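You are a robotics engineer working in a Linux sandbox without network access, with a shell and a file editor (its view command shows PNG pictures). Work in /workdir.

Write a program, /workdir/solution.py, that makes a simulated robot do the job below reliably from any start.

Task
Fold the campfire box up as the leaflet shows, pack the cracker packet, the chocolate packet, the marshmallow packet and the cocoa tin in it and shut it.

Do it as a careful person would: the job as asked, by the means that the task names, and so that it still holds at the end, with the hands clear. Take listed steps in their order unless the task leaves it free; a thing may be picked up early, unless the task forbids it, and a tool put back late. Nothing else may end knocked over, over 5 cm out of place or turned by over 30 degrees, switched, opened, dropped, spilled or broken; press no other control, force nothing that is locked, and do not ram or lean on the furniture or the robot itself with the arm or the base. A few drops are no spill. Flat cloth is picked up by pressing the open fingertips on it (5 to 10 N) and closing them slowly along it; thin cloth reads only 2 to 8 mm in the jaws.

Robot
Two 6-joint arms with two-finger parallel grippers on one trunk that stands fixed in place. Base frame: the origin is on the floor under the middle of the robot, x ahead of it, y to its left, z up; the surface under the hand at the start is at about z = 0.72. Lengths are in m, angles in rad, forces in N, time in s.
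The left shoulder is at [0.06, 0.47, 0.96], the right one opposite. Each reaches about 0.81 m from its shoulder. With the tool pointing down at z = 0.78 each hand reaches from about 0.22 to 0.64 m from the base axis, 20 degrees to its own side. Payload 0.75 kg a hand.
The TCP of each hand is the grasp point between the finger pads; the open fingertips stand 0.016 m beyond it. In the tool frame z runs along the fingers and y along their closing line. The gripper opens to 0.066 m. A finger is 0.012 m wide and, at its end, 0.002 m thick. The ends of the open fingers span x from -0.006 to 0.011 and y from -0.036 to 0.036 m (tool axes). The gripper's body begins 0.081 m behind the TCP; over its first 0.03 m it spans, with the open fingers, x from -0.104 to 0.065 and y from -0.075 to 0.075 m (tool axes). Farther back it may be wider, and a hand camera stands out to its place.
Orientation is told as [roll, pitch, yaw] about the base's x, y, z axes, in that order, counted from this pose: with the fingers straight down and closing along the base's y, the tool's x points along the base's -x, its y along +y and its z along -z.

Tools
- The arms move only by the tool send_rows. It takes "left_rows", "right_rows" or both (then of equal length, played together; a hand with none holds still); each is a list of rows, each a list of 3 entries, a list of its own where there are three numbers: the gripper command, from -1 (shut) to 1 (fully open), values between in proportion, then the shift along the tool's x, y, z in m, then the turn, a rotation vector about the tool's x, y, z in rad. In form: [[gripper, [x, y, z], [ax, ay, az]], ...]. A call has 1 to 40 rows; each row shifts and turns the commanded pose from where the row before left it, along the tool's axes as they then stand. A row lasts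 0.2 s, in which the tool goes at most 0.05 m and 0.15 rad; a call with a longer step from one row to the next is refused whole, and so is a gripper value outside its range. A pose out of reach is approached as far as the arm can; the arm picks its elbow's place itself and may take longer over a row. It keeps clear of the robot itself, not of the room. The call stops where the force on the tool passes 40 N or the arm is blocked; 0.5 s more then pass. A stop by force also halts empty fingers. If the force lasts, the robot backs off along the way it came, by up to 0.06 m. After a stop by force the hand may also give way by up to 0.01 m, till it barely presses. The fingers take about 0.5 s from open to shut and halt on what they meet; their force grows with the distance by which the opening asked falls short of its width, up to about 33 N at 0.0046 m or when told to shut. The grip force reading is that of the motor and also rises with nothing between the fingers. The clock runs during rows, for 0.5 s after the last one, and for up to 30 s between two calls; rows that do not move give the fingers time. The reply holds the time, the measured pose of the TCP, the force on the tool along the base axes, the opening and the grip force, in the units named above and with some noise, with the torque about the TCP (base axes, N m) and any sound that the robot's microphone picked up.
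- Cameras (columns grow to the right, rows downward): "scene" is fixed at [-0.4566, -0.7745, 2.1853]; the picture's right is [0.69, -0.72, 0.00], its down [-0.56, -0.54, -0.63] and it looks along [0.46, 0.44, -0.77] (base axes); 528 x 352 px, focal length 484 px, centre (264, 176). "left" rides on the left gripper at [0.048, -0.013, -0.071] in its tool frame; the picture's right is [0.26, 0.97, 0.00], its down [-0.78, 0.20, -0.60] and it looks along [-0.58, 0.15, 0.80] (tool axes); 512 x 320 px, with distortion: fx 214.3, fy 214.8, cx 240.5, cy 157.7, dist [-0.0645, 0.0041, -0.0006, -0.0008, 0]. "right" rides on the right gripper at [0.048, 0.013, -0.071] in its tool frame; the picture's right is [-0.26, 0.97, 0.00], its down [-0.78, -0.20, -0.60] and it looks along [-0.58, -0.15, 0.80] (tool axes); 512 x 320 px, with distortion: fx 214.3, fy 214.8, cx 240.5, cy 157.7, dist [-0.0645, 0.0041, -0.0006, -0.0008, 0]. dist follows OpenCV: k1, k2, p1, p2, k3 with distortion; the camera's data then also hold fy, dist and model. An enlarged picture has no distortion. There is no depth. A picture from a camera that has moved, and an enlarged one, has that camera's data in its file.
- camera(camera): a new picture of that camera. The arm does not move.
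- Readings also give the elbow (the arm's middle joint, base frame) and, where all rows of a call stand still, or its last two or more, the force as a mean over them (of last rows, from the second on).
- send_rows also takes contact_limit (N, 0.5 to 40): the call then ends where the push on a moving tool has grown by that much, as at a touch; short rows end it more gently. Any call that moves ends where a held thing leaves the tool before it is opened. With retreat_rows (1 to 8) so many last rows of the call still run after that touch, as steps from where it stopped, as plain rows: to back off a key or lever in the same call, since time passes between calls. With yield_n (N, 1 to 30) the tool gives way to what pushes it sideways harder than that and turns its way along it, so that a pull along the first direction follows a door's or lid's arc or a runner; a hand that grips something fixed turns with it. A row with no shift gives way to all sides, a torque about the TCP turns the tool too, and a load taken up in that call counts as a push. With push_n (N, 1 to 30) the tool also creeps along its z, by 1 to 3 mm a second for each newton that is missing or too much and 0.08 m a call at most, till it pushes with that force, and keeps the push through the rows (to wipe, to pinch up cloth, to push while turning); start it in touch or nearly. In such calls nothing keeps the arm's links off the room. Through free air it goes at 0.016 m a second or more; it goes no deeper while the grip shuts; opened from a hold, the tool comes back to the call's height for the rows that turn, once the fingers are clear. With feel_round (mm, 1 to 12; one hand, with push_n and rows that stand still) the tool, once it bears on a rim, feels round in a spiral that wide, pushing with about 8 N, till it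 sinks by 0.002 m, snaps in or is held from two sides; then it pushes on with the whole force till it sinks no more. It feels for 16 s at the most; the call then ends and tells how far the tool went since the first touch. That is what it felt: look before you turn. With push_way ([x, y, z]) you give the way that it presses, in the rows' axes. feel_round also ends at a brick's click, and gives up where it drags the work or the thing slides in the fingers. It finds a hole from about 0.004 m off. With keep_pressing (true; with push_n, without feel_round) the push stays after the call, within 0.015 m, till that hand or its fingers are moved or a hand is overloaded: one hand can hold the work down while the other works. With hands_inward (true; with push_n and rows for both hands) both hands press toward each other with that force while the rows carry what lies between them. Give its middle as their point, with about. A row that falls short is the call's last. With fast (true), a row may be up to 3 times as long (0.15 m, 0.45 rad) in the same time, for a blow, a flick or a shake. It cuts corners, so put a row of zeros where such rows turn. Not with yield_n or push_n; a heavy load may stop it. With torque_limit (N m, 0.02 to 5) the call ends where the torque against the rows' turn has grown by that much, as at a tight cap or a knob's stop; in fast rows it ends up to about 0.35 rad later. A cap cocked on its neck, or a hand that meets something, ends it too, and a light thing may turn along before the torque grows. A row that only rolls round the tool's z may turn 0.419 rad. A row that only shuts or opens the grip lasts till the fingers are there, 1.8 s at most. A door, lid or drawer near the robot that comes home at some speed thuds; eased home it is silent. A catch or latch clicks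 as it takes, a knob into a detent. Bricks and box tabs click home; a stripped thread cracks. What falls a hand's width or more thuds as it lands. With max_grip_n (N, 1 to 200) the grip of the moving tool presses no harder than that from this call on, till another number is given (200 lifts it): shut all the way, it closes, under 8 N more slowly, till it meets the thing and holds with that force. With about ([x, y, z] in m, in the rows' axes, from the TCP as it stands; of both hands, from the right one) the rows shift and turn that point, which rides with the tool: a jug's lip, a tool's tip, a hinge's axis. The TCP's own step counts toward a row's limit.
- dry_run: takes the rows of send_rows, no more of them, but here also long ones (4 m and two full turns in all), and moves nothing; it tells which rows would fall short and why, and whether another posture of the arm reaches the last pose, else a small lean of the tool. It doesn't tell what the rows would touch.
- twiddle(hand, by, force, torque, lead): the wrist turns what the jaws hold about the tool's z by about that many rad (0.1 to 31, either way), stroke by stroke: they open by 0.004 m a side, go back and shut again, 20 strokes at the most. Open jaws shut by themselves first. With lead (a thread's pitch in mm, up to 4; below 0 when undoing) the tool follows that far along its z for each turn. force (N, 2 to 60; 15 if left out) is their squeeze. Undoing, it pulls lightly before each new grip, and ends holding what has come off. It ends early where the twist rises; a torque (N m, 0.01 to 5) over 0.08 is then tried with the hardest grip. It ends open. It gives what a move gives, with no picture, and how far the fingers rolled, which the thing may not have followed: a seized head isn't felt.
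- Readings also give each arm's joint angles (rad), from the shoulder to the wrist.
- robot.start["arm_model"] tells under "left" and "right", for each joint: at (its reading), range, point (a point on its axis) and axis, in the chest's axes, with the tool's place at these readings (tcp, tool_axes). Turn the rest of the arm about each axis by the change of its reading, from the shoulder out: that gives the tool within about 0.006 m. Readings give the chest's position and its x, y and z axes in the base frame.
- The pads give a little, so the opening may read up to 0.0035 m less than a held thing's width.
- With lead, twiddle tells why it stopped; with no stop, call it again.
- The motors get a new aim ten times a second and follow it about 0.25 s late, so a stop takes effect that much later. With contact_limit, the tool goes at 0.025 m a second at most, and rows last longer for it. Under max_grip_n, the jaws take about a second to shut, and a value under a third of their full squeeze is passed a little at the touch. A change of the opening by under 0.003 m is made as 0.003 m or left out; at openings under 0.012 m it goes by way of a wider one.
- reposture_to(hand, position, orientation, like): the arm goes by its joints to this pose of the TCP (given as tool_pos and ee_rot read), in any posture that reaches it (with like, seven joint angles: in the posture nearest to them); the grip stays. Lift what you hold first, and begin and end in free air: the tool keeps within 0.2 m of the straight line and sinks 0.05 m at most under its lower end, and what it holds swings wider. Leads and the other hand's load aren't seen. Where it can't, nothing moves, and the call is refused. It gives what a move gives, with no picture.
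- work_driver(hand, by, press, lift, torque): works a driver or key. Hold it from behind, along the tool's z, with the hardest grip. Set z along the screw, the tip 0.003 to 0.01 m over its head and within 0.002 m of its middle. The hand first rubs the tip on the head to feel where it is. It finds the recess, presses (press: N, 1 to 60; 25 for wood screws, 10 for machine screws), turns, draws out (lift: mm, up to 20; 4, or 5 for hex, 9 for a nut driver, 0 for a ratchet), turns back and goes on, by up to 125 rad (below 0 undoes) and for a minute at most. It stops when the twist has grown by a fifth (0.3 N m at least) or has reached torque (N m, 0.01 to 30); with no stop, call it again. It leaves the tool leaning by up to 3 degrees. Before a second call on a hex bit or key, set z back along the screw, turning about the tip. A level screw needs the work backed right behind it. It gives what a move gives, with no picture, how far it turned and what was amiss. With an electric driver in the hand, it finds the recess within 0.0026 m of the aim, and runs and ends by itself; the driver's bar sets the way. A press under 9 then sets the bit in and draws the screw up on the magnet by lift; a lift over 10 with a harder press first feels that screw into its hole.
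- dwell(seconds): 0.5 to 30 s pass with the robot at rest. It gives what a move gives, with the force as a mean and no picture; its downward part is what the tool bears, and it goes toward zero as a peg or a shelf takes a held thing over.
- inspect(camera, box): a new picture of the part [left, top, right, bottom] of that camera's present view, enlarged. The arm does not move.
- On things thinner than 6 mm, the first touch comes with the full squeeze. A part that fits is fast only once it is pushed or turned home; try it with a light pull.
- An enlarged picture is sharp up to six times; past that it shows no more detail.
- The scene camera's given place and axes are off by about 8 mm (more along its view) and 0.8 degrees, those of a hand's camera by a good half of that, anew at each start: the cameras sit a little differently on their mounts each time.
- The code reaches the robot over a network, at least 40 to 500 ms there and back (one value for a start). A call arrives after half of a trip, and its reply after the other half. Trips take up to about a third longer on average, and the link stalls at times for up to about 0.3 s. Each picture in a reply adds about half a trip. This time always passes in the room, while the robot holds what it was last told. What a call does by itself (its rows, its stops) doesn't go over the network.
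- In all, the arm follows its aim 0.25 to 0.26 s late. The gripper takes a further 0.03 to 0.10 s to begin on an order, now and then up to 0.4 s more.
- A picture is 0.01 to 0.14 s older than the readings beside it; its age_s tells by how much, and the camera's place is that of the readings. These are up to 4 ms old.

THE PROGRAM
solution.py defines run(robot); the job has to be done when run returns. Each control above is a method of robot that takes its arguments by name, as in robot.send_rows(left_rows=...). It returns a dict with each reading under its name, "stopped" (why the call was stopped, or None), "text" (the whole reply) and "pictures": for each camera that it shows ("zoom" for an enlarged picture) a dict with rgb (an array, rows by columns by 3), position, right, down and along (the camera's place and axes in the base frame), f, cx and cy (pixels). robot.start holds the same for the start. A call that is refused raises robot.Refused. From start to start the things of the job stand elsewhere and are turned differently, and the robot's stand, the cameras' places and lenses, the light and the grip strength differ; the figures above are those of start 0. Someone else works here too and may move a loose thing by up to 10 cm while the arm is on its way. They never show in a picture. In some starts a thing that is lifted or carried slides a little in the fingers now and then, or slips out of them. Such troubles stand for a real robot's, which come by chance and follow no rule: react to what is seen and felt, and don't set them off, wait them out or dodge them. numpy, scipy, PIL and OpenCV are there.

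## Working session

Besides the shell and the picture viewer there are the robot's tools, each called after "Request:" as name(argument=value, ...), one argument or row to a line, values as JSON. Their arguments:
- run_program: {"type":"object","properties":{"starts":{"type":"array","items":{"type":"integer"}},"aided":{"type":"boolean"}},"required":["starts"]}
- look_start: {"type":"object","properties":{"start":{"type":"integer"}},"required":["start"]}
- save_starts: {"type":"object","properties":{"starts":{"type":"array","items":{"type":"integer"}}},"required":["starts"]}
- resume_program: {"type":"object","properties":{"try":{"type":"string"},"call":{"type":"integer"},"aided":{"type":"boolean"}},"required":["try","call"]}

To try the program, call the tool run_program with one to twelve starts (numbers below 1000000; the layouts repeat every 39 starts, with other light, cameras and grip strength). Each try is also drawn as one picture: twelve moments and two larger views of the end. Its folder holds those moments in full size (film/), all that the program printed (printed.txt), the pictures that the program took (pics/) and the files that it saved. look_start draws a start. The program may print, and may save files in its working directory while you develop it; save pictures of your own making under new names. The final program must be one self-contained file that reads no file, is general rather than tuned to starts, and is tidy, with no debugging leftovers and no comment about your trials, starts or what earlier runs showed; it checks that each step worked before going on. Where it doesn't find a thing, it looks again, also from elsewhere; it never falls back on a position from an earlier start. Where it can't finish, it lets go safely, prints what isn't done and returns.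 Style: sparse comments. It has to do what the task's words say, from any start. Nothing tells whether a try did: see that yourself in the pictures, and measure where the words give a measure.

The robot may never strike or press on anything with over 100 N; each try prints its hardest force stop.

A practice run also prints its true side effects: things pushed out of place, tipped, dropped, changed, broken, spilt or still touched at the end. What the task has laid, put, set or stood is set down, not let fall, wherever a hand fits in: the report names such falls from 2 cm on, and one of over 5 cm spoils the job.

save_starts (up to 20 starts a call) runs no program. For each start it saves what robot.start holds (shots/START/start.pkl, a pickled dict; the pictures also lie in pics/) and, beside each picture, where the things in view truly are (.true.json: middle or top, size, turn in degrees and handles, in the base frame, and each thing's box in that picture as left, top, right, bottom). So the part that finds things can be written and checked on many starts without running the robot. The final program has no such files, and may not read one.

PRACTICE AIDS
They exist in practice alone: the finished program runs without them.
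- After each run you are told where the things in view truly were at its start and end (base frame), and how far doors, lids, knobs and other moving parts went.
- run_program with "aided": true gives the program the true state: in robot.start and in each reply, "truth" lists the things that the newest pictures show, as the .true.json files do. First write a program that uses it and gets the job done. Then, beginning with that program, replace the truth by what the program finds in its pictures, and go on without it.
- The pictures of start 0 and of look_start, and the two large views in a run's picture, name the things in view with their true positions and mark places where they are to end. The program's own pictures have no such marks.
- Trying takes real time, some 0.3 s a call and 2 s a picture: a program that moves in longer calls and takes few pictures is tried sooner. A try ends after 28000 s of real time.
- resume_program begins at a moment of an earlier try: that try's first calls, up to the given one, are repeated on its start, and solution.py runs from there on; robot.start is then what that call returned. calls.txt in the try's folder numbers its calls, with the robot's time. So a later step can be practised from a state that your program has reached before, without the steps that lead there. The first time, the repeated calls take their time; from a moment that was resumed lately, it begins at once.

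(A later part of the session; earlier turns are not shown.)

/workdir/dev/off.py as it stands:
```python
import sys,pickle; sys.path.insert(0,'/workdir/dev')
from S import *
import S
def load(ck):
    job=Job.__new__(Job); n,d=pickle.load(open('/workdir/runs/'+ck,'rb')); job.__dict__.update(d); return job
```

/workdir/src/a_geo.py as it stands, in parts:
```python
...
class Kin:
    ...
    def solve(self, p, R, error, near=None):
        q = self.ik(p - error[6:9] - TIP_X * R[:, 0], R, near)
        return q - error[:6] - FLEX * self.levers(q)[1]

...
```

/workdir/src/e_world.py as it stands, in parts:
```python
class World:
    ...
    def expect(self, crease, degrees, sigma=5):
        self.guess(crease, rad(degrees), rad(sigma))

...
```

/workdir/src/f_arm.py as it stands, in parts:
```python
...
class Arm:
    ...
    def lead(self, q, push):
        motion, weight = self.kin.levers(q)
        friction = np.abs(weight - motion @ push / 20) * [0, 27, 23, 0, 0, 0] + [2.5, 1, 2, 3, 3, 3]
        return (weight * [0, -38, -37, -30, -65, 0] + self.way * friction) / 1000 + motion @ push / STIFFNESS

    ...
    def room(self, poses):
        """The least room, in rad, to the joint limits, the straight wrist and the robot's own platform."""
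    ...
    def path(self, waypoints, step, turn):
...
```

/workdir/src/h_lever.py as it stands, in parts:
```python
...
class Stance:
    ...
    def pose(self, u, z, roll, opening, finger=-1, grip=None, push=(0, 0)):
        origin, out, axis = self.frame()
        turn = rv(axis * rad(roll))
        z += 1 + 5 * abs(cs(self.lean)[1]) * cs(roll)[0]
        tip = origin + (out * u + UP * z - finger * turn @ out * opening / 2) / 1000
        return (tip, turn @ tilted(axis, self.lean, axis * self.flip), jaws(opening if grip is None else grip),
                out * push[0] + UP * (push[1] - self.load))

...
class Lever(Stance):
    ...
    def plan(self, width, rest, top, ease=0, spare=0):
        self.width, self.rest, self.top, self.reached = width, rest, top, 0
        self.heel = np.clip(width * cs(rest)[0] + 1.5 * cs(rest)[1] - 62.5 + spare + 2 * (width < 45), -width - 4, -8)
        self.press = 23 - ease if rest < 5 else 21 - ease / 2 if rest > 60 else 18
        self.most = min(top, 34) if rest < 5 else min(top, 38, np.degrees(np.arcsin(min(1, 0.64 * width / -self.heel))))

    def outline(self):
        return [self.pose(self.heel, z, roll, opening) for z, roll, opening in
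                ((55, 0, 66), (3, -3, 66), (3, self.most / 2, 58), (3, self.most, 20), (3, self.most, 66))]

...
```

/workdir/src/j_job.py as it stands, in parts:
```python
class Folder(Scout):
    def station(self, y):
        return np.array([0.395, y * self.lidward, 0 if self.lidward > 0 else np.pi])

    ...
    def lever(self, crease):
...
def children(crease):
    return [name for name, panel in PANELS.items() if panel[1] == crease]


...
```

View /tmp/a.png

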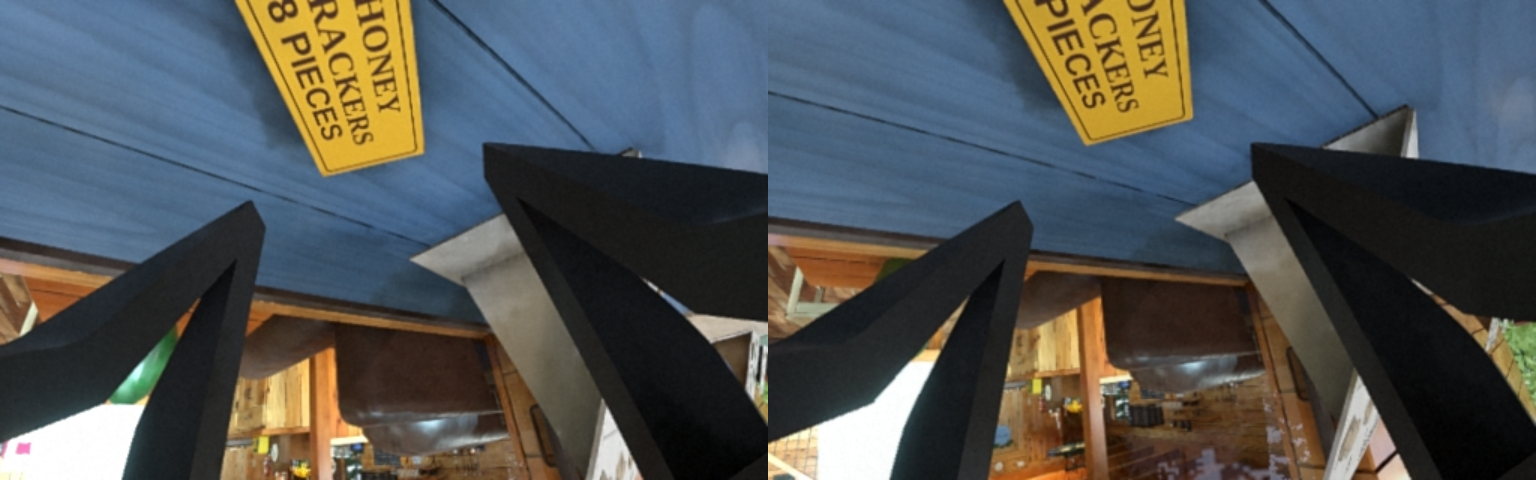

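```bash
cd /workdir; F='s/ e\[[^]]*\]//g; s/ T[-0-9.]+//; s/ (lbe|rbe|ls|rs|lfe|rfe|lw|rw|lf|llw|rlw|flap|front|top|inner|fw|iw|wt)=[-0-9]+//g'; awk '/CHECKPOINT crease_lid/{p=1} p' runs/083_start21/out.txt | sed -E "$F" | cut -c1-130 | sed -n '31,150p' | grep -v -E " (trace|travel:park) |^#[0-9]+ grip" | head -70
```

```text
  VIEW 1055 scene BAD n10 0.08 | b[-80 4 -1]
  VIEW 1056 right BAD n26 0.46 cracker packet err[-7 2 1] | b[-80 4 -1]
  VIEW 1056 right BAD n22 0.32 cracker packet err[-7 2 1] | b[-80 4 -1]
  VIEW 1058 scene ok n73 0.78 cracker packet err[7 13 15] | b[-80 4 -1]
#1059 2137 travel:pick l[-13 47 83] F[-8 8 0] o62 b[-80 4 -1]  
  VIEW 1060 left BAD n19 0.27 cracker packet err[12 15 15] | b[-80 4 -1]
  VIEW 1060 left BAD n48 0.51 cracker packet err[12 15 15] | b[-80 4 -1]
  VIEW 1062 scene ok n75 0.80 cracker packet err[4 13 14] | b[-80 4 -1]
#1063 2150 travel:pick l[-20 42 83] F[-8 8 1] o62 b[-80 4 -1]  
  VIEW 1064 left BAD n32 0.43 cracker packet err[4 13 14] | b[-80 4 -1]
  VIEW 1064 left BAD n35 0.37 cracker packet err[4 13 14] | b[-80 4 -1]
  VIEW 1066 scene ok n72 0.77 cracker packet err[4 12 13] | b[-80 4 -1]
#1067 2163 travel:pick l[-21 45 83] F[-8 7 1] o62 b[-80 4 -1]  
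  VIEW 1068 left BAD n44 0.51 cracker packet err[4 12 13] | b[-80 4 -1]
  VIEW 1068 left BAD n49 0.52 cracker packet err[4 12 13] | b[-80 4 -1]
  VIEW 1070 scene ok n76 0.81 cracker packet err[5 15 17] | b[-80 4 -1]
#1071 2176 travel:pick l[-20 47 83] F[-8 8 1] o62 b[-80 4 -1]  
  VIEW 1072 left BAD n30 0.42 cracker packet err[5 15 17] | b[-80 4 -1]
  VIEW 1072 left BAD n33 0.35 cracker packet err[5 15 17] | b[-80 4 -1]
  VIEW 1074 scene ok n74 0.79 cracker packet err[3 12 14] | b[-80 4 -1]
#1075 2189 travel:pick l[-22 45 83] F[-7 7 0] o62 b[-80 4 -1]  
  VIEW 1076 left BAD n24 0.29 cracker packet err[3 12 14] | b[-80 4 -1]
  VIEW 1076 left BAD n50 0.53 cracker packet err[3 12 14] | b[-80 4 -1]
  VIEW 1078 scene ok n74 0.79 cracker packet err[3 12 14] | b[-79 4 -1]
NOTE trouble fill Failed('cannot take the cracker packet')
  VIEW 1079 scene BAD n45 0.17 | b[-79 4 -1]
  VIEW 1079 scene ok n249 1.00 | b[5 0 0]
#1080 2206 travel:shift r A[-17.7 75.5 0.1] B[41.0 75.6] o58.7 S0 F[-5 8 2] b[5 0 0]  
  VIEW 1081 right ok n31 0.91 | b[5 1 1]
#1082 2209 shift r A[-8.6 31.8 -0.1] B[8.2 31.8] o16.8 S0 F[6 -8 -3] b[5 1 1]  
#1083 2212 shift r A[83.7 32.8 0.1] B[85.8 32.8] o2.2 S18 F[-10 10 1] b[84 -25 9]  
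#1084 2213 unpinch r A[-1.4 32.0 -0.0] B[0.8 32.0] o2.2 S18 F[-10 8 3] b[2 -2 2]  
#1085 2215 unpinch r A[-12.0 74.9 0.2] B[45.8 75.1] o57.8 S0 F[4 -4 -5] b[2 -2 2]  
  VIEW 1086 right BAD n26 0.84 | b[2 -2 2]
  VIEW 1086 right BAD n24 0.83 | b[2 -2 2]
  VIEW 1086 right BAD n25 0.78 | b[2 -2 2]
  VIEW 1087 scene ok n250 0.99 | b[5 -1 -0]
#1089 2230 travel:pick l[-8 70 83] F[-6 9 0] o62 b[5 -1 -0]  
  VIEW 1090 left BAD n7 0.10 cracker packet err[-67 38 6] | b[5 -1 -0]
  VIEW 1090 left BAD n31 0.53 cracker packet err[-67 38 6] | b[5 -1 -0]
  VIEW 1092 scene ok n68 0.77 cracker packet err[7 14 13] | b[5 -0 -0]
#1093 2245 travel:pick l[69 42 84] F[-7 12 1] o62 b[5 -0 -0]  
  VIEW 1094 left ok n69 0.75 cracker packet err[0 -0 -0] | b[5 -0 -0]
#1096 2256 travel:pick l[62 28 82] F[5 -7 -2] o62 b[5 -0 -0]  
#1097 2257 pick l[61 29 45] F[1 -2 2] o62 b[5 -0 -0]  
  VIEW 1098 left BAD n20 0.51 cracker packet err[3 3 -4] | b[5 -0 -0]
#1099 2258 travel:pick l[61 29 82] F[1 0 -5] o62 b[5 -0 -0]  
  VIEW 1100 left BAD n21 0.38 cracker packet err[3 2 -4] | b[5 -0 -0]
  VIEW 1100 left BAD n22 0.34 cracker packet err[3 2 -4] | b[5 -0 -0]
  VIEW 1102 scene ok n71 0.81 cracker packet err[4 13 11] | b[5 -0 -0]
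#1104 2276 travel:pick l[61 41 79] F[-7 12 1] o62 b[5 -0 -0]  
  VIEW 1105 left ok n70 0.77 cracker packet err[-1 1 -1] | b[4 -0 -0]
#1106 2279 pick l[58 32 44] F[-1 2 2] o62 b[4 -0 -0]  
  VIEW 1107 left BAD n42 0.55 cracker packet err[-1 1 -1] | b[4 -0 -0]
#1108 2280 travel:pick l[57 30 82] F[1 -0 -4] o62 b[4 -0 -0]  
  VIEW 1109 left BAD n46 0.60 cracker packet err[0 -0 0] | b[4 -0 -0]
  VIEW 1109 left ok n48 0.62 cracker packet err[-1 5 5] | b[4 0 -0]
#1111 2292 travel:pick l[58 35 80] F[-2 -0 0] o62 b[4 0 -0]  
#1112 2293 pick l[58 24 64] F[1 -4 14] o62 b[4 0 -0]  
  VIEW 1113 left BAD n27 0.47 cracker packet err[4 13 4] | b[4 0 -0]
NOTE trouble fill Failed('cannot take the cracker packet')
#1115 2297 withdraw l[49 36 98] F[1 0 -5] o66 b[4 1 -0]  
  VIEW 1119 scene ok n281 0.99 | b[4 1 -0]
#1120 2310 travel:pick l[56 28 85] F[-8 12 1] o62 b[4 1 -0]  
  VIEW 1121 left BAD n21 0.48 cracker packet err[5 2 4] | b[4 1 -0]
  VIEW 1121 left BAD n42 0.50 cracker packet err[5 2 4] | b[4 1 -0]
  VIEW 1123 scene ok n70 0.82 cracker packet err[5 12 10] | b[4 1 -0]
#1124 2324 travel:pick l[55 38 86] F[-10 12 0] o62 b[4 1 -0]  
  VIEW 1125 left ok n55 0.71 cracker packet err[-3 2 2] | b[4 1 -0]
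#1126 2326 pick l[48 32 49] F[2 -2 3] o62 b[4 1 -0]  
```

```bash
cd /workdir; cat dev/passes.py; python dev/passes.py 083 | awk '/^083/{p=($1~/start(2|23|24|4)$/)} p' | grep -E "^083| (ls|rs) " | sed -E 's/^ +//; s/ -?[0-9.]+\/[0-9]+\/-?[0-9.]+//g' | cut -c1-100
```

```text
"""one line per lever pass: seat readings and how far the crease went"""
import sys,re,glob
for d in sorted(sum((glob.glob(f'/workdir/runs/{a}*') for a in sys.argv[1:]),[])):
    cur=None; print(d.split('/')[-1])
    def flush():
        if cur and cur['seat']: print('  ',cur['n'],cur['arm'],' '.join(cur['seat']),'| heel',cur['h0'],'>',cur['h1'],'|',cur['a0'],'>',cur['max'],'>',cur['last'],cur['err'])
    for l in open(d+'/out.txt'):
        m=re.match(r'#(\d+) (\d+ )?(\S+)',l)
        if not m: continue
        ang={k:int(v) for k,v in re.findall(r'(\w+)=(-?\d+)',l) if k in('ls','rs','llw','rlw','lf','wt')}
        if m[3]=='fold': flush(); cur=dict(n=m[1],seat=[],err='',a=ang,all=[],max='',last='',a0='',h0='',h1='',arm=l.split()[3][0])
        elif cur and m[3] in('seat','move','grip','let_go','flatten','withdraw') and not cur.get('done'):
            a=re.search(r'A\[(\S+) ([-.\d]+)',l)
            if m[3]=='seat':
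                r=re.search(r'A\[\S+ \S+ (\S+)\].*F\[\S+ \S+ (\S+)\] T(\S+)',l); cur['h0']=a[1]
                if float(r[2])>14: cur['seat'].append('%s/%s/%s'%r.groups())
            if m[3]=='grip' and a and len(cur['all'])<12: cur['h1']=a[1]
            cur['all'].append(ang)
            ks={k for x in cur['all'] for k in x}
            if ks:
                k=max(ks,key=lambda k:max(abs(x.get(k,0)-cur['a'].get(k,0)) for x in cur['all']))
                cur.update(a0='%s %d'%(k,cur['a'].get(k,0)),max=max(x.get(k,0) for x in cur['all']),last=ang.get(k,0))
            if 'ERR' in l: cur['err']+=' '+m[3]+':'+('held' if 'held' in l else 'force' if 'force' in l else 'other')
        elif cur: cur['done']=1
    flush()
083_start2
77 r | heel -12.3 > -13.0 | ls 0 > 43 > 20 
97 r | heel -13.7 > -13.8 | ls 20 > 66 > 33 
119 r | heel -16.7 > -16.5 | ls 33 > 124 > 67 
183 r | heel -44.6 > -44.9 | ls 67 > 154 > 92  let_go:held
222 r | heel -10.9 > -11.2 | rs 0 > 1 > 1 
240 r | heel -8.5 > -10.6 | rs 1 > 23 > 8 
260 r | heel -9.0 > -9.3 | rs 8 > 48 > 18 
281 r | heel -11.1 > -11.2 | rs 18 > 54 > 27 
311 r | heel -13.3 > -13.5 | rs 27 > 71 > 39 
343 r | heel -19.3 > -19.4 | rs 39 > 127 > 71 
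372 r | heel -39.8 > -39.3 | rs 71 > 136 > 76  grip:held
404 r | heel -44.5 > -43.7 | rs 76 > 138 > 79  grip:held
425 r | heel -47.2 > -46.1 | rs 79 > 132 > 80  grip:held
455 r | heel -46.9 > -46.8 | rs 80 > 139 > 81  grip:held
476 r | heel -50.8 > -50.0 | rs 81 > 139 > 81  grip:held
506 r | heel -49.4 > -49.2 | rs 81 > 138 > 82  grip:held
527 r | heel -49.5 > -47.9 | rs 82 > 135 > 82  grip:held
557 r | heel -52.5 > -51.2 | rs 82 > 138 > 82  grip:held
578 r | heel -48.8 > -48.0 | rs 82 > 132 > 82  grip:held
614 r | heel -51.0 > -51.0 | rs 82 > 147 > 96 
896 l | heel -15.2 > -13.8 | rs 90 > 90 > 90 
1012 l | heel -19.6 > -19.7 | rs 90 > 90 > 90 
083_start23
59 r | heel -11.7 > -13.7 | ls 0 > 13 > 0 
77 r | heel -9.7 > -9.0 | ls 0 > 1 > 1 
93 r | heel -7.9 > -7.3 | ls 1 > 1 > 0 
113 r | heel -7.3 > -7.2 | ls 0 > 1 > 1 
133 r | heel -11.1 > -11.6 | ls 1 > 1 > 1 
156 r | heel -9.3 > -9.1 | ls 1 > 1 > 0 
188 r | heel -10.9 > -10.4 | ls 0 > 1 > 0 
204 r | heel -9.3 > -7.9 | ls 0 > 1 > 1 
220 r | heel -9.1 > -8.6 | ls 1 > 1 > 0 
269 r | heel -10.9 > -9.3 | ls 0 > 1 > 0 
302 r | heel -7.7 > -7.6 | ls 0 > 14 > 0 
344 r | heel -11.3 > -11.5 | ls 0 > 15 > 3 
362 r | heel -8.1 > -9.7 | ls 3 > 15 > 4 
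384 r | heel -11.0 > -11.1 | ls 4 > 44 > 21 
481 r | heel -41.8 > -41.3 | ls 71 > 138 > 79  flatten:held
518 r | heel -49.2 > -48.6 | ls 79 > 140 > 81  flatten:held
551 r | heel -55.0 > -55.0 | ls 81 > 149 > 94 
579 r | heel -11.7 > -12.5 | rs 0 > 13 > 0 
599 r | heel -9.2 > -9.6 | ls 94 > 94 > 93 
615 r | heel -7.2 > -7.9 | rs 0 > 12 > 0 
631 r | heel -10.4 > -12.1 | ls 93 > 93 > 93 
647 r | heel -8.9 > -10.2 | ls 93 > 93 > 93 
663 r | heel -5.9 > -5.6 | rs 0 > 1 > 1 
681 r | heel -11.8 > -13.5 | rs 1 > 40 > 17 
712 r | heel -14.6 > -14.6 | rs 17 > 55 > 26 
734 r | heel -16.5 > -12.9 | rs 26 > 71 > 36 
773 r | heel -19.2 > -20.3 | rs 36 > 117 > 66 
802 r | heel -39.7 > -38.9 | rs 66 > 140 > 75  flatten:held
837 r | heel -45.2 > -43.5 | rs 75 > 128 > 77  grip:held
869 r | heel -47.7 > -45.2 | rs 77 > 129 > 78  grip:held
907 r | heel -49.5 > -47.0 | rs 78 > 158 > 94  let_go:held
1268 l | heel -16.5 > -16.1 | rs 90 > 90 > 90 
1284 l | heel -15.2 > -14.9 | rs 90 > 90 > 90 
1300 l | heel -17.0 > -16.6 | rs 90 > 90 > 90 
1326 l | heel -15.1 > -14.6 | rs 90 > 90 > 90 
083_start24
59 r | heel -13.1 > -15.7 | ls 0 > 44 > 22 
79 r | heel -16.9 > -16.3 | ls 22 > 72 > 37 
104 r | heel -24.4 > -23.4 | ls 37 > 134 > 73 
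143 r | heel -46.5 > -46.8 | ls 73 > 140 > 80  flatten:held
181 r | heel -52.2 > -52.0 | ls 80 > 139 > 80  grip:held
215 r | heel -51.7 > -51.3 | ls 80 > 149 > 92 
242 r | heel -9.8 > -11.7 | ls 92 > 92 > 92 
257 r | heel -9.3 > -9.6 | rs 0 > 25 > 9 
277 r | heel -9.8 > -10.1 | rs 9 > 42 > 18 
298 r | heel -10.2 > -9.4 | rs 18 > 56 > 29  let_go:force
321 r | heel -15.6 > -15.8 | rs 29 > 55 > 29  grip:other
355 r | heel -11.8 > -11.6 | rs 29 > 53 > 29  grip:other
386 r | heel -17.0 > -16.9 | rs 29 > 56 > 29  grip:other
420 r | heel -14.5 > -14.7 | rs 29 > 55 > 29  grip:other
450 r | heel -11.4 > -12.2 | rs 29 > 54 > 29  grip:other
482 r | heel -16.6 > -16.5 | rs 29 > 56 > 29  grip:other
516 r | heel -16.5 > -16.8 | rs 29 > 56 > 29  grip:other
547 r | heel -11.3 > -11.8 | rs 29 > 54 > 29  grip:other
579 r | heel -12.1 > -12.3 | rs 29 > 54 > 29  grip:force
602 r | heel -17.0 > -17.0 | rs 29 > 56 > 29  grip:other
632 r | heel -14.4 > -14.4 | rs 29 > 55 > 29  grip:other
663 r | heel -11.4 > -11.4 | rs 29 > 54 > 29  grip:other
695 r | heel -14.2 > -14.7 | rs 29 > 63 > 31  grip:force
718 r | heel -14.8 > -14.8 | rs 31 > 57 > 32  grip:other
756 r | heel -15.5 > -15.8 | rs 32 > 91 > 47  grip:held
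783 r | heel -25.1 > -25.5 | rs 47 > 137 > 76 
810 r | heel -47.6 > -46.0 | rs 76 > 146 > 92 
083_start4
77 l | heel -11.7 > -12.0 | ls 0 > 14 > 4 
96 l | heel -11.7 > -12.1 | ls 4 > 43 > 19 
118 l | heel -14.0 > -13.5 | ls 19 > 58 > 28 
139 l | heel -16.3 > -15.9 | ls 28 > 111 > 61 
420 r | heel -40.9 >  | ls 61 > 18 > 18  seat:force
429 r | heel -24.7 > -24.6 | ls 18 > 61 > 31 
459 r | heel -17.4 > -16.2 | ls 31 > 122 > 67 
520 r | heel -40.1 > -38.1 | ls 67 > 139 > 77  flatten:held
559 r | heel -46.0 > -45.5 | ls 77 > 140 > 80  grip:held
594 r | heel -51.4 > -50.9 | ls 80 > 148 > 90 
623 r | heel -10.2 > -10.9 | rs 0 > 34 > 11 
643 r | heel -13.6 > -10.3 | rs 11 > 52 > 18 
662 r | heel -12.7 > -11.7 | rs 18 > 61 > 30 
683 r | heel -17.7 > -16.9 | rs 30 > 122 > 66 
718 r | heel -36.5 > -33.8 | rs 66 > 139 > 77 
741 r | heel -45.9 > -44.1 | rs 77 > 148 > 96 
```

```bash
cd /workdir; F='s/ e\[[^]]*\]//g; s/ (lbe|rbe|lfe|rfe|fw|iw|wt|front|top|inner|lf|llw|flap|lw)=[-0-9]+//g'; sed -E "$F" runs/083_start24/out.txt | awk '/^#38[0-9] /{p=1} /^#41[0-9]/{exit} p' | grep -v "^#[0-9]* grip.*\]  $" | cut -c1-250; echo;  sed -E "$F" runs/083_start2/out.txt | awk '/^#423 /{p=1} /^#45[0-9]/{exit} p' | cut -c1-150; grep -n "^$(grep -m1 -B0 'grip.*out of reach' runs/083_start24/out.txt | cut -d' ' -f1 | tr -d '#') " runs/083_start24/calls.txt
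```

```text
#380 833 shift r A[-21.6 33.0 0.0] B[-19.5 33.0] o2.1 S20 F[4 -5 4] T0.07 ls=90 rs=29 b[34 7 3]  
#381 834 unpinch r A[-1.1 32.9 -0.1] B[1.0 32.9] o2.1 S20 F[4 -9 3] T-0.23 ls=90 rs=29 b[11 4 0]  
#382 837 unpinch r A[-14.0 74.9 -0.2] B[43.7 74.7] o57.7 S0 F[-0 0 -5] T-0.06 ls=90 rs=29 b[11 4 0]  
  VIEW 383 right ok n85 1.00 ls=91 rs=28 | ls=90 rs=29 b[11 5 1]
#384 840 travel:fold r[109 -33 63] F[2 2 2] o66 ls=90 rs=29 b[11 5 1]  
  VIEW 385 right ok n83 1.00 ls=91 rs=29 | ls=90 rs=29 b[11 5 1]
#386 842 fold r[110 -32 56] F[3 2 3] o66 ls=90 rs=29 b[11 5 1]  
#387 844 seat r A[-16.6 34.6 -0.0] B[49.2 34.5] o65.8 S0 F[2 -2 2] T-0.18 ls=90 rs=29 b[11 5 1]  
#388 846 seat r A[-18.4 9.2 -0.1] B[47.4 9.1] o65.8 S0 F[0 -1 2] T-0.13 ls=90 rs=29 b[11 5 1]  
#389 847 seat r A[-17.6 4.1 -0.2] B[48.2 3.9] o65.8 S0 F[-10 7 3] T0.01 ls=90 rs=29 b[11 5 1]  
#390 849 seat r A[-17.0 3.2 0.0] B[48.5 3.2] o65.5 S0 F[2 -1 22] T-0.61 ls=90 rs=29 b[11 5 1]  
#391 850 move r A[-17.1 3.3 0.0] B[48.4 3.3] o65.5 S0 F[2 -1 19] T-0.54 ls=90 rs=29 b[11 5 1]  
#393 852 move r A[-16.9 3.3 -0.1] B[42.3 3.2] o59.2 S6 F[8 -5 19] T-0.85 ls=90 rs=29 b[12 5 1]  
#395 860 move r A[-17.0 3.4 -0.0] B[42.2 3.4] o59.2 S6 F[-1 1 18] T-0.37 ls=90 rs=29 b[12 5 1]  
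#397 862 move r A[-16.8 3.4 -0.1] B[42.0 3.3] o58.8 S6 F[1 2 16] T-0.37 ls=90 rs=29 b[12 5 1]  
#399 869 move r A[-17.0 3.6 9.6] B[38.5 13.0] o56.3 S8 F[4 -4 19] T-0.86 ls=90 rs=43 b[11 5 1]  
#401 877 move r A[-16.4 4.1 18.6] B[33.7 20.9] o52.8 S7 F[5 -4 17] T-0.75 ls=90 rs=56 b[11 5 1]  
#402 878 move r A[-16.4 4.0 19.0] B[33.5 21.2] o52.8 S6 F[7 -6 17] T-0.67 ls=90 rs=56 b[11 5 1]  
#403 grip A[-14.6 4.9] B[32.3 21.2] o49.7 S0 Fz0 ls=90 rs=36 b[1 6 -0] ERR out of reach ["right hand out of reach, approached as far as the arm can: row 1 (row 1: the arm can't take that pose from thi"]
#404 882 withdraw r[76 -35 43] F[7 6 -4] o66 ls=90 rs=29 b[-13 6 -3]  
#405 883 travel:fold r[76 -34 65] F[2 3 -5] o66 ls=90 rs=29 b[-13 6 -3]  
#407 887 travel:fold r[107 -30 62] F[-0 1 3] o66 ls=90 rs=29 b[-13 6 -3]  
  VIEW 408 right ok n81 0.99 ls=91 rs=29 | ls=90 rs=29 b[11 6 0]
#409 890 travel:fold r[105 1 62] F[2 2 2] o66 ls=90 rs=29 b[11 6 0]  
  VIEW 410 right ok n81 0.99 ls=91 rs=29 | ls=90 rs=29 b[11 4 0]

#423 789 travel:fold r[76 0 63] F[1 1 3] o66 ls=90 rs=79 b[-3 2 -0]  
  VIEW 424 right ok n76 1.00 ls=90 rs=80 | ls=90 rs=79 b[9 2 1]
#425 790 fold r[74 -0 55] F[11 9 -3] o66 ls=90 rs=79 b[9 2 1]  
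#426 793 seat r A[-52.6 6.7 -0.6] B[13.3 6.0] o66.0 S0 F[-7 6 3] T-0.05 ls=90 rs=79 b[9 2 1]  
#427 794 seat r A[-47.4 3.5 0.0] B[18.6 3.5] o66.0 S0 F[-7 7 3] T0.05 ls=90 rs=79 b[9 2 1]  
#428 795 seat r A[-47.2 3.0 -0.3] B[18.2 2.6] o65.4 S0 F[-1 2 21] T-0.51 ls=90 rs=79 b[9 2 1]  
#429 798 move r A[-47.0 4.3 31.2] B[8.2 37.6] o64.5 S0 F[2 -3 24] T-0.90 ls=90 rs=90 b[9 2 1]  
#430 grip A[-46.9 4.3] B[8.0 37.7] o64.3 S0 Fz24 ls=90 rs=90 b[9 2 1]  
#431 800 move r A[-47.3 4.5 38.0] B[3.3 43.9] o64.2 S0 F[-0 -2 21] T-0.75 ls=90 rs=95 b[9 2 1]  
#432 grip A[-46.9 4.4] B[1.1 41.9] o60.9 S0 Fz20 ls=90 rs=98 b[10 2 1]  
#433 803 move r A[-46.8 4.4 38.2] B[1.0 42.1] o60.9 S0 F[1 -1 21] T-0.72 ls=90 rs=98 b[10 2 1]  
#434 grip A[-46.4 4.3] B[-4.9 36.6] o52.6 S0 Fz17 ls=90 rs=107 b[10 2 1]  
#435 805 move r A[-46.4 4.3 38.3] B[-4.9 37.0] o52.8 S0 F[2 -4 20] T-0.57 ls=90 rs=107 b[10 2 1]  
#436 grip A[-46.1 4.6] B[-10.8 32.3] o44.9 S0 Fz18 ls=90 rs=116 b[10 2 1]  
#437 808 move r A[-46.1 4.6 38.3] B[-10.9 32.5] o44.9 S0 F[2 -0 20] T-0.58 ls=90 rs=116 b[10 2 1]  
#438 grip A[-45.4 4.7] B[-17.8 26.3] o35.1 S0 Fz19 ls=90 rs=129 b[10 2 1]  
#439 810 move r A[-45.5 4.6 38.3] B[-18.1 26.2] o34.9 S0 F[2 -2 18] T-0.41 ls=90 rs=129 b[10 2 1]  
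#440 grip A[-41.9 5.1] B[-20.4 22.3] o27.6 S1 Fz2 ls=90 rs=132 b[6 2 -0] ERR stopped in row 1 (right hand): the held thing left the tool; the commande
#441 814 withdraw r[41 5 67] F[4 7 -4] o66 ls=90 rs=80 b[-5 4 -1]  
#442 815 travel:fold r[39 3 99] F[1 -0 -6] o66 ls=90 rs=80 b[-5 4 -1]  
#444 820 travel:fold r[73 0 63] F[-1 -1 2] o66 ls=90 rs=80 b[-5 4 -1]  
  VIEW 445 right ok n76 1.00 ls=90 rs=81 | ls=90 rs=80 b[8 2 -0]
#446 824 travel:shift r A[-12.9 74.2 -0.1] B[45.1 74.0] o58.0 S0 F[-3 10 -3] T0.14 ls=90 rs=80 b[8 2 -0]  
  VIEW 447 right ok n90 1.00 ls=90 rs=81 | ls=90 rs=80 b[9 0 -0]
#448 827 shift r A[-10.6 32.4 0.1] B[11.5 32.4] o22.1 S0 F[3 -8 1] T-0.13 ls=90 rs=80 b[9 0 -0]  
#449 830 shift r A[-25.2 32.9 0.1] B[-23.1 32.9] o2.1 S19 F[2 -3 3] T0.01 ls=90 rs=80 b[36 -3 3]  
338:338 759.1 s send_rows
```

```bash
cd /workdir; cat src/f_arm.py; sed -n '/^class Kin/,$p' src/a_geo.py
```

```text
@lru_cache(None)
def hand_shape(opening_mm):
    """The hand as boxes [low, high] in tool axes from the fingertips, and as points."""
    boxes = [[-20, -76, -118, 20, 76, -88], [38, -14, -112, 66, 14, -82], [-116, -26, -158, -38, 26, -108],
             [-42, -40, -216, 42, 40, -118]]
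    half = opening_mm / 2
    for near, far, x0, x1, thick in ((0, 8, -4, 10, 5), (8, 20, -11, 13, 10), (20, 45, -20, 20, 20), (45, 88, -28, 28, 26)):
        boxes += [[x0, half, -far, x1, half + thick, -near], [x0, -half - thick, -far, x1, -half, -near]]
    boxes = np.array(boxes, float).reshape(-1, 2, 3) / 1000 - (TIP_X, 0, 0)
    grids = [np.meshgrid(*[np.linspace(a, b, int((b - a) / 0.025) + 2) for a, b in zip(*box)]) for box in boxes]
    return boxes, np.vstack([np.stack(grid, -1).reshape(-1, 3) for grid in grids])


def hand_points(p, R, grip):
    return hand_shape(round(33 * (grip + 1) / 4) * 4)[1] @ R.T + p


def clearance(pose, points):
    p, R, grip = pose[:3]
    boxes, local = hand_shape(round(33 * (grip + 1) / 4) * 4)[0], ((points - p) @ R)[:, None]
    return np.linalg.norm(np.maximum(boxes[:, 0] - local, local - boxes[:, 1]).clip(0), axis=2).min(initial=1)


def gap(one, other):
    return min(clearance(one, hand_points(*other[:3])), clearance(other, hand_points(*one[:3])))


def jaws(mm):
    return float(np.clip(mm / 33 - 1, -1, 1))


FREE = np.zeros(3)


class Arm:
    """Turns paths of (tip, axes, grip, push) into rows, leading the soft joints by their sag, friction and load."""

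    def __init__(self, name, start, world):
        self.name, self.world = name, world
        self.side = 1 if name == 'left' else -1
        self.sign = np.array([-1, 1, 1, -1, 1, -1.0]) if name == 'left' else np.ones(6)
        self.kin = world.kin[name] = Kin(np.add(start['chest position'], [0.06, 0.47 * self.side, 0]))
        self.way, self.grip = np.zeros(6), 1.0
        self.read(start)
        self.sync(self.q + self.lead(self.q, FREE))

    def read(self, reply):
        value = lambda key: np.array(reply[f'{self.name}_{key}'], float)
        R = Rotation.from_euler('xyz', value('ee_rot')).as_matrix() @ DOWN_AXES
        self.q = self.kin.ik(value('tool_pos') + TIP * R[:, 2], R, value('joint angles')[[0, 1, 3, 4, 5, 6]] * self.sign)
        self.force, self.torque = value('ft_force'), value('torque')
        self.opening, self.squeeze = 1000 * float(value('opening')), float(value('finger_force'))

    def lead(self, q, push):
        motion, weight = self.kin.levers(q)
        friction = np.abs(weight - motion @ push / 20) * [0, 27, 23, 0, 0, 0] + [2.5, 1, 2, 3, 3, 3]
        return (weight * [0, -38, -37, -30, -65, 0] + self.way * friction) / 1000 + motion @ push / STIFFNESS

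    def sync(self, command):
        self.command, self.aim, self.push = command, self.q.copy(), FREE
        self.bias = command - self.q - self.lead(self.q, FREE)

    def pose(self, q=None):
        return self.kin.true(self.q if q is None else q, self.world[self.name])

    def solve(self, p, R, near=None):
        return self.kin.solve(p, R, self.world[self.name], near)

    def room(self, poses):
        """The least room, in rad, to the joint limits, the straight wrist and the robot's own platform."""
        least, q = 1, None
        for p, R, grip, *_ in poses:
            q, points = self.solve(p, R, q), hand_points(p, R, grip)
            platform = np.maximum(points[:, 0] - 0.183, points[:, 2] - 0.85).min()
            least = min(least, (q - LOW).min(), (HIGH - q).min(), HIGH[1] - 0.04 - q[1], q[4] - 0.25, 10 * platform)
            if least <= 0:
                break
        return least

    def path(self, waypoints, step, turn):
        last, out = (*self.pose(self.aim), self.grip, self.push), []
        for point in waypoints:
            new = [old if value is None else value for old, value in zip(last, (*point, None, None, None))]
            shift, spin, more = new[0] - last[0], rotvec(last[1].T @ new[1]), new[3] - last[3]
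            count = int(max(np.linalg.norm(v) / most for v, most in ((shift, step), (spin, turn), (more, 4)))) + 1
            out += [(last[0] + shift * t, last[1] @ rv(spin * t), new[2], last[3] + more * t)
                    for t in np.arange(1, count + 1) / count]
            last = new
        return out

    def rows(self, path):
        rows = []
        for p, R, grip, push in path:
            q = self.solve(p, R, self.aim)
            loading = self.kin.levers(q)[0] @ (push - self.push) / STIFFNESS
            self.way = np.clip(self.way + (q - self.aim + 0.3 * loading) / 0.002, -1, 1)
            self.aim, self.push, self.grip, self.bias = q, push, grip, 0.7 * self.bias
            goal = q + self.lead(q, push) + self.bias
            shift, spin = self.step(goal)
            over = max(np.linalg.norm(shift) / 0.047, np.linalg.norm(spin) / 0.14)
            if over > 1:
                goal = self.command + (goal - self.command) / over
                shift, spin = self.step(goal)
            self.command = goal
            rows.append([float(grip), shift.tolist(), spin.tolist()])
        return rows

    def step(self, goal):
        (p0, R0), (p1, R1) = self.kin.fk(self.command), self.kin.fk(goal)
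        return R0.T @ (p1 - p0 - TIP * (R1[:, 2] - R0[:, 2])), rotvec(R0.T @ R1)
class Kin:
    """Poses are those of the point between the fingertips."""

    def __init__(self, shoulder):
        self.S = np.array(shoulder, float)

    def chain(self, q):
        A0 = rz(q[0])
        A1 = A0 @ ry(q[1])
        A2 = A1 @ ry(q[2])
        A3 = A2 @ rz(q[3])
        R = A3 @ ry(q[4]) @ rz(q[5])
        elbow = self.S + A1 @ [CRANK, 0, UPPER]
        wrist = elbow + A2[:, 2] * FORE
        return (wrist + R[:, 2] * HAND, R, np.array([self.S, self.S, elbow, wrist, wrist, wrist]),
                np.array([UP, A0[:, 1], A0[:, 1], A2[:, 2], A3[:, 1], R[:, 2]]))

    def fk(self, q):
        return self.chain(q)[:2]

    def levers(self, q):
        """The tip's motion per joint, and each joint's lever to the hand's weight."""
        p, R, points, axes = self.chain(q)
        return np.cross(axes, p - points), -np.cross(axes, p - 0.136 * R[:, 2] - points)[:, 2]

    def true(self, q, error):
        """The middle of the fingertips' ends, given the arm's six joint offsets and the shift of its shoulder."""
        p, R = self.fk(q + error[:6] + FLEX * self.levers(q)[1])
        return p + error[6:9] + TIP_X * R[:, 0], R

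    def solve(self, p, R, error, near=None):
        q = self.ik(p - error[6:9] - TIP_X * R[:, 0], R, near)
        return q - error[:6] - FLEX * self.levers(q)[1]

    def ik(self, p, R, near=None):
        w = p - R[:, 2] * HAND - self.S
        u, k = np.hypot(UPPER, CRANK), np.arctan2(CRANK, UPPER)
        e = np.arccos(np.clip((w @ w - u * u - FORE ** 2) / (2 * u * FORE), -1, 1))
        q0, q2 = np.arctan2(w[1], w[0]), e + k
        q1 = np.arctan2(np.hypot(w[0], w[1]), w[2]) - np.arctan2(FORE * np.sin(e), u + FORE * np.cos(e)) - k
        M = (rz(q0) @ ry(q1 + q2)).T @ R
        q = np.array([q0, q1, q2, np.arctan2(M[1, 2], M[0, 2]), np.arccos(np.clip(M[2, 2], -1, 1)),
                      np.arctan2(M[2, 1], -M[2, 0])])
        if near is None:
            return q
        flipped = np.r_[q[:3], q[3] + np.pi, -q[4], q[5] + np.pi]
        return min((near + wrap(c - near) for c in (q, flipped)), key=lambda c: np.abs(c - near).sum())
```

```bash
cd /workdir; grep -n -E "^(LOW|HIGH|STIFF|FLEX|TIP|UPPER|CRANK|FORE|HAND|TABLE)" src/a_geo.py; grep -h -o "row 1: the arm.*" runs/083_start24/out.txt | head -1; cat > /tmp/t1.py <<'E'
import sys; sys.path.insert(0,'/workdir/dev')
from off import *
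for st in (24,2,23,4,17,25):
    j=load(f'083_start{st}/ck_raise_sides.pkl'); w=j.world
    print(st,w['box'].round(3),'err',w['right'][:6].round(3),w['right'][6:9].round(4))
    w.expect(('side',1),29)
    for ear in children(('side',1)): w.expect(ear,0)
    for dx in (0,0.012):
        w.x[w.at['box']]=j.station(-0.115)+(dx,0,0)
        l=j.lever(('side',1)); arm=l.arm; l.plan(50.2,29,139); l.load=22
        out=[]
        for roll,op in ((0,66),(19,52),(38,40)):
            p,R,_,push=l.pose(l.heel,3,roll,op); q=arm.solve(p,R); out.append((q+arm.lead(q,push)).round(2))
        print('  dx',dx,arm.name,'lean',l.lean,'along',l.at[1],'room %.3f'%arm.room(l.outline()),*out)
E
python /tmp/t1.py
```

```text
11:HANDS = ('left', 'right')
12:TABLE = 0.72
15:TIP, TIP_X = 0.016, 0.0039
60:UPPER, CRANK, FORE, HAND = 0.3, 0.0596, 0.3, 0.1997 + TIP
61:LOW = np.array([-3.05, -1.81, 0.035, -3.05, -1.83, -3.05])
62:HIGH = np.array([3.05, 1.22, 3.1, 3.05, 2.19, 3.05])
63:STIFFNESS = np.array([65, 210, 300, 45, 60, 30.0])
64:FLEX = np.array([0, 0.002, 0.003, 0.035, 0.03, 0])
row 1: the arm can't take that pose from thi"]
24 [ 0.378 -0.115 -0.035] err [ 0.005 -0.001 -0.001 -0.052  0.035  0.035] [-0.01   0.003  0.001]
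  dx 0 right lean 0 along -30.0 room 0.123 [ 0.62  1.05  1.01  0.05  1.09 -0.98] [ 0.71  0.86  1.44 -0.28  0.66 -0.64] [ 0.82  0.81  1.69 -1.1   0.47  0.22]
  dx 0.012 right lean 0 along -55.0 room 0.140 [ 0.57  1.04  1.05  0.05  1.07 -1.03] [ 0.66  0.84  1.47 -0.27  0.63 -0.7 ] [ 0.76  0.79  1.74 -1.17  0.42  0.25]
2 [ 0.395 -0.113  6.274] err [-0.015  0.    -0.003  0.045  0.064  0.002] [ 0.0016 -0.0013  0.0009]
  dx 0 right lean 0 along -30.0 room 0.155 [ 0.66  1.03  1.07 -0.04  1.03 -0.93] [ 0.75  0.84  1.47 -0.39  0.62 -0.57] [ 0.86  0.8   1.72 -1.2   0.44  0.29]
  dx 0.012 right lean 0 along -55.0 room 0.164 [ 0.61  1.01  1.11 -0.04  1.02 -0.98] [ 0.7   0.82  1.51 -0.38  0.58 -0.63] [ 0.8   0.78  1.77 -1.28  0.4   0.32]
23 [ 0.392 -0.112 -0.012] err [-0.009 -0.005 -0.001  0.018  0.02  -0.038] [-0.0058  0.0004 -0.0002]
  dx 0 right lean 0 along -30.0 room 0.130 [ 0.64  1.05  1.03 -0.01  1.1  -0.9 ] [ 0.73  0.86  1.44 -0.35  0.67 -0.56] [ 0.84  0.81  1.7  -1.16  0.48  0.3 ]
  dx 0.012 right lean 0 along -55.0 room 0.148 [ 0.59  1.03  1.07 -0.01  1.08 -0.95] [ 0.68  0.84  1.48 -0.34  0.64 -0.61] [ 0.78  0.79  1.75 -1.23  0.44  0.33]
4 [ 0.392 -0.107 -0.019] err [ 0.011  0.001 -0.003 -0.014 -0.056 -0.024] [-0.0289 -0.0025  0.0024]
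  dx 0 right lean -8 along -30.0 room 0.111 [ 0.56  1.06  1.    0.14  1.11 -1.04] [ 0.64  0.86  1.44 -0.14  0.63 -0.79] [ 0.74  0.81  1.71 -1.29  0.37  0.37]
  dx 0.012 right lean -8 along -55.0 room 0.094 [ 0.51  1.05  1.02  0.14  1.11 -1.09] [ 0.59  0.85  1.47 -0.11  0.61 -0.87] [ 0.68  0.79  1.75 -1.38  0.33  0.41]
17 [ 0.384 -0.115 -0.032] err [-0.002  0.004  0.004 -0.022 -0.002  0.012] [-0.0058  0.0003  0.004 ]
  dx 0 right lean 0 along -30.0 room 0.130 [ 0.63  1.05  1.02  0.02  1.11 -0.95] [ 0.73  0.86  1.44 -0.31  0.69 -0.6 ] [ 0.83  0.81  1.69 -1.13  0.5   0.27]
  dx 0.012 right lean 0 along -55.0 room 0.148 [ 0.58  1.03  1.06  0.02  1.09 -1.  ] [ 0.67  0.84  1.48 -0.31  0.65 -0.66] [ 0.77  0.79  1.74 -1.2   0.46  0.29]
25 [ 0.379 -0.115  6.258] err [ 0.013 -0.003 -0.003 -0.034  0.003  0.024] [-0.0049  0.0017 -0.0002]
  dx 0 right lean 0 along -30.0 room 0.137 [ 0.62  1.04  1.04  0.03  1.11 -0.97] [ 0.71  0.85  1.45 -0.3   0.68 -0.62] [ 0.82  0.8   1.71 -1.12  0.5   0.25]
  dx 0.012 right lean 0 along -55.0 room 0.155 [ 0.57  1.02  1.08  0.03  1.09 -1.02] [ 0.66  0.83  1.49 -0.29  0.65 -0.67] [ 0.76  0.78  1.75 -1.19  0.45  0.27]
```

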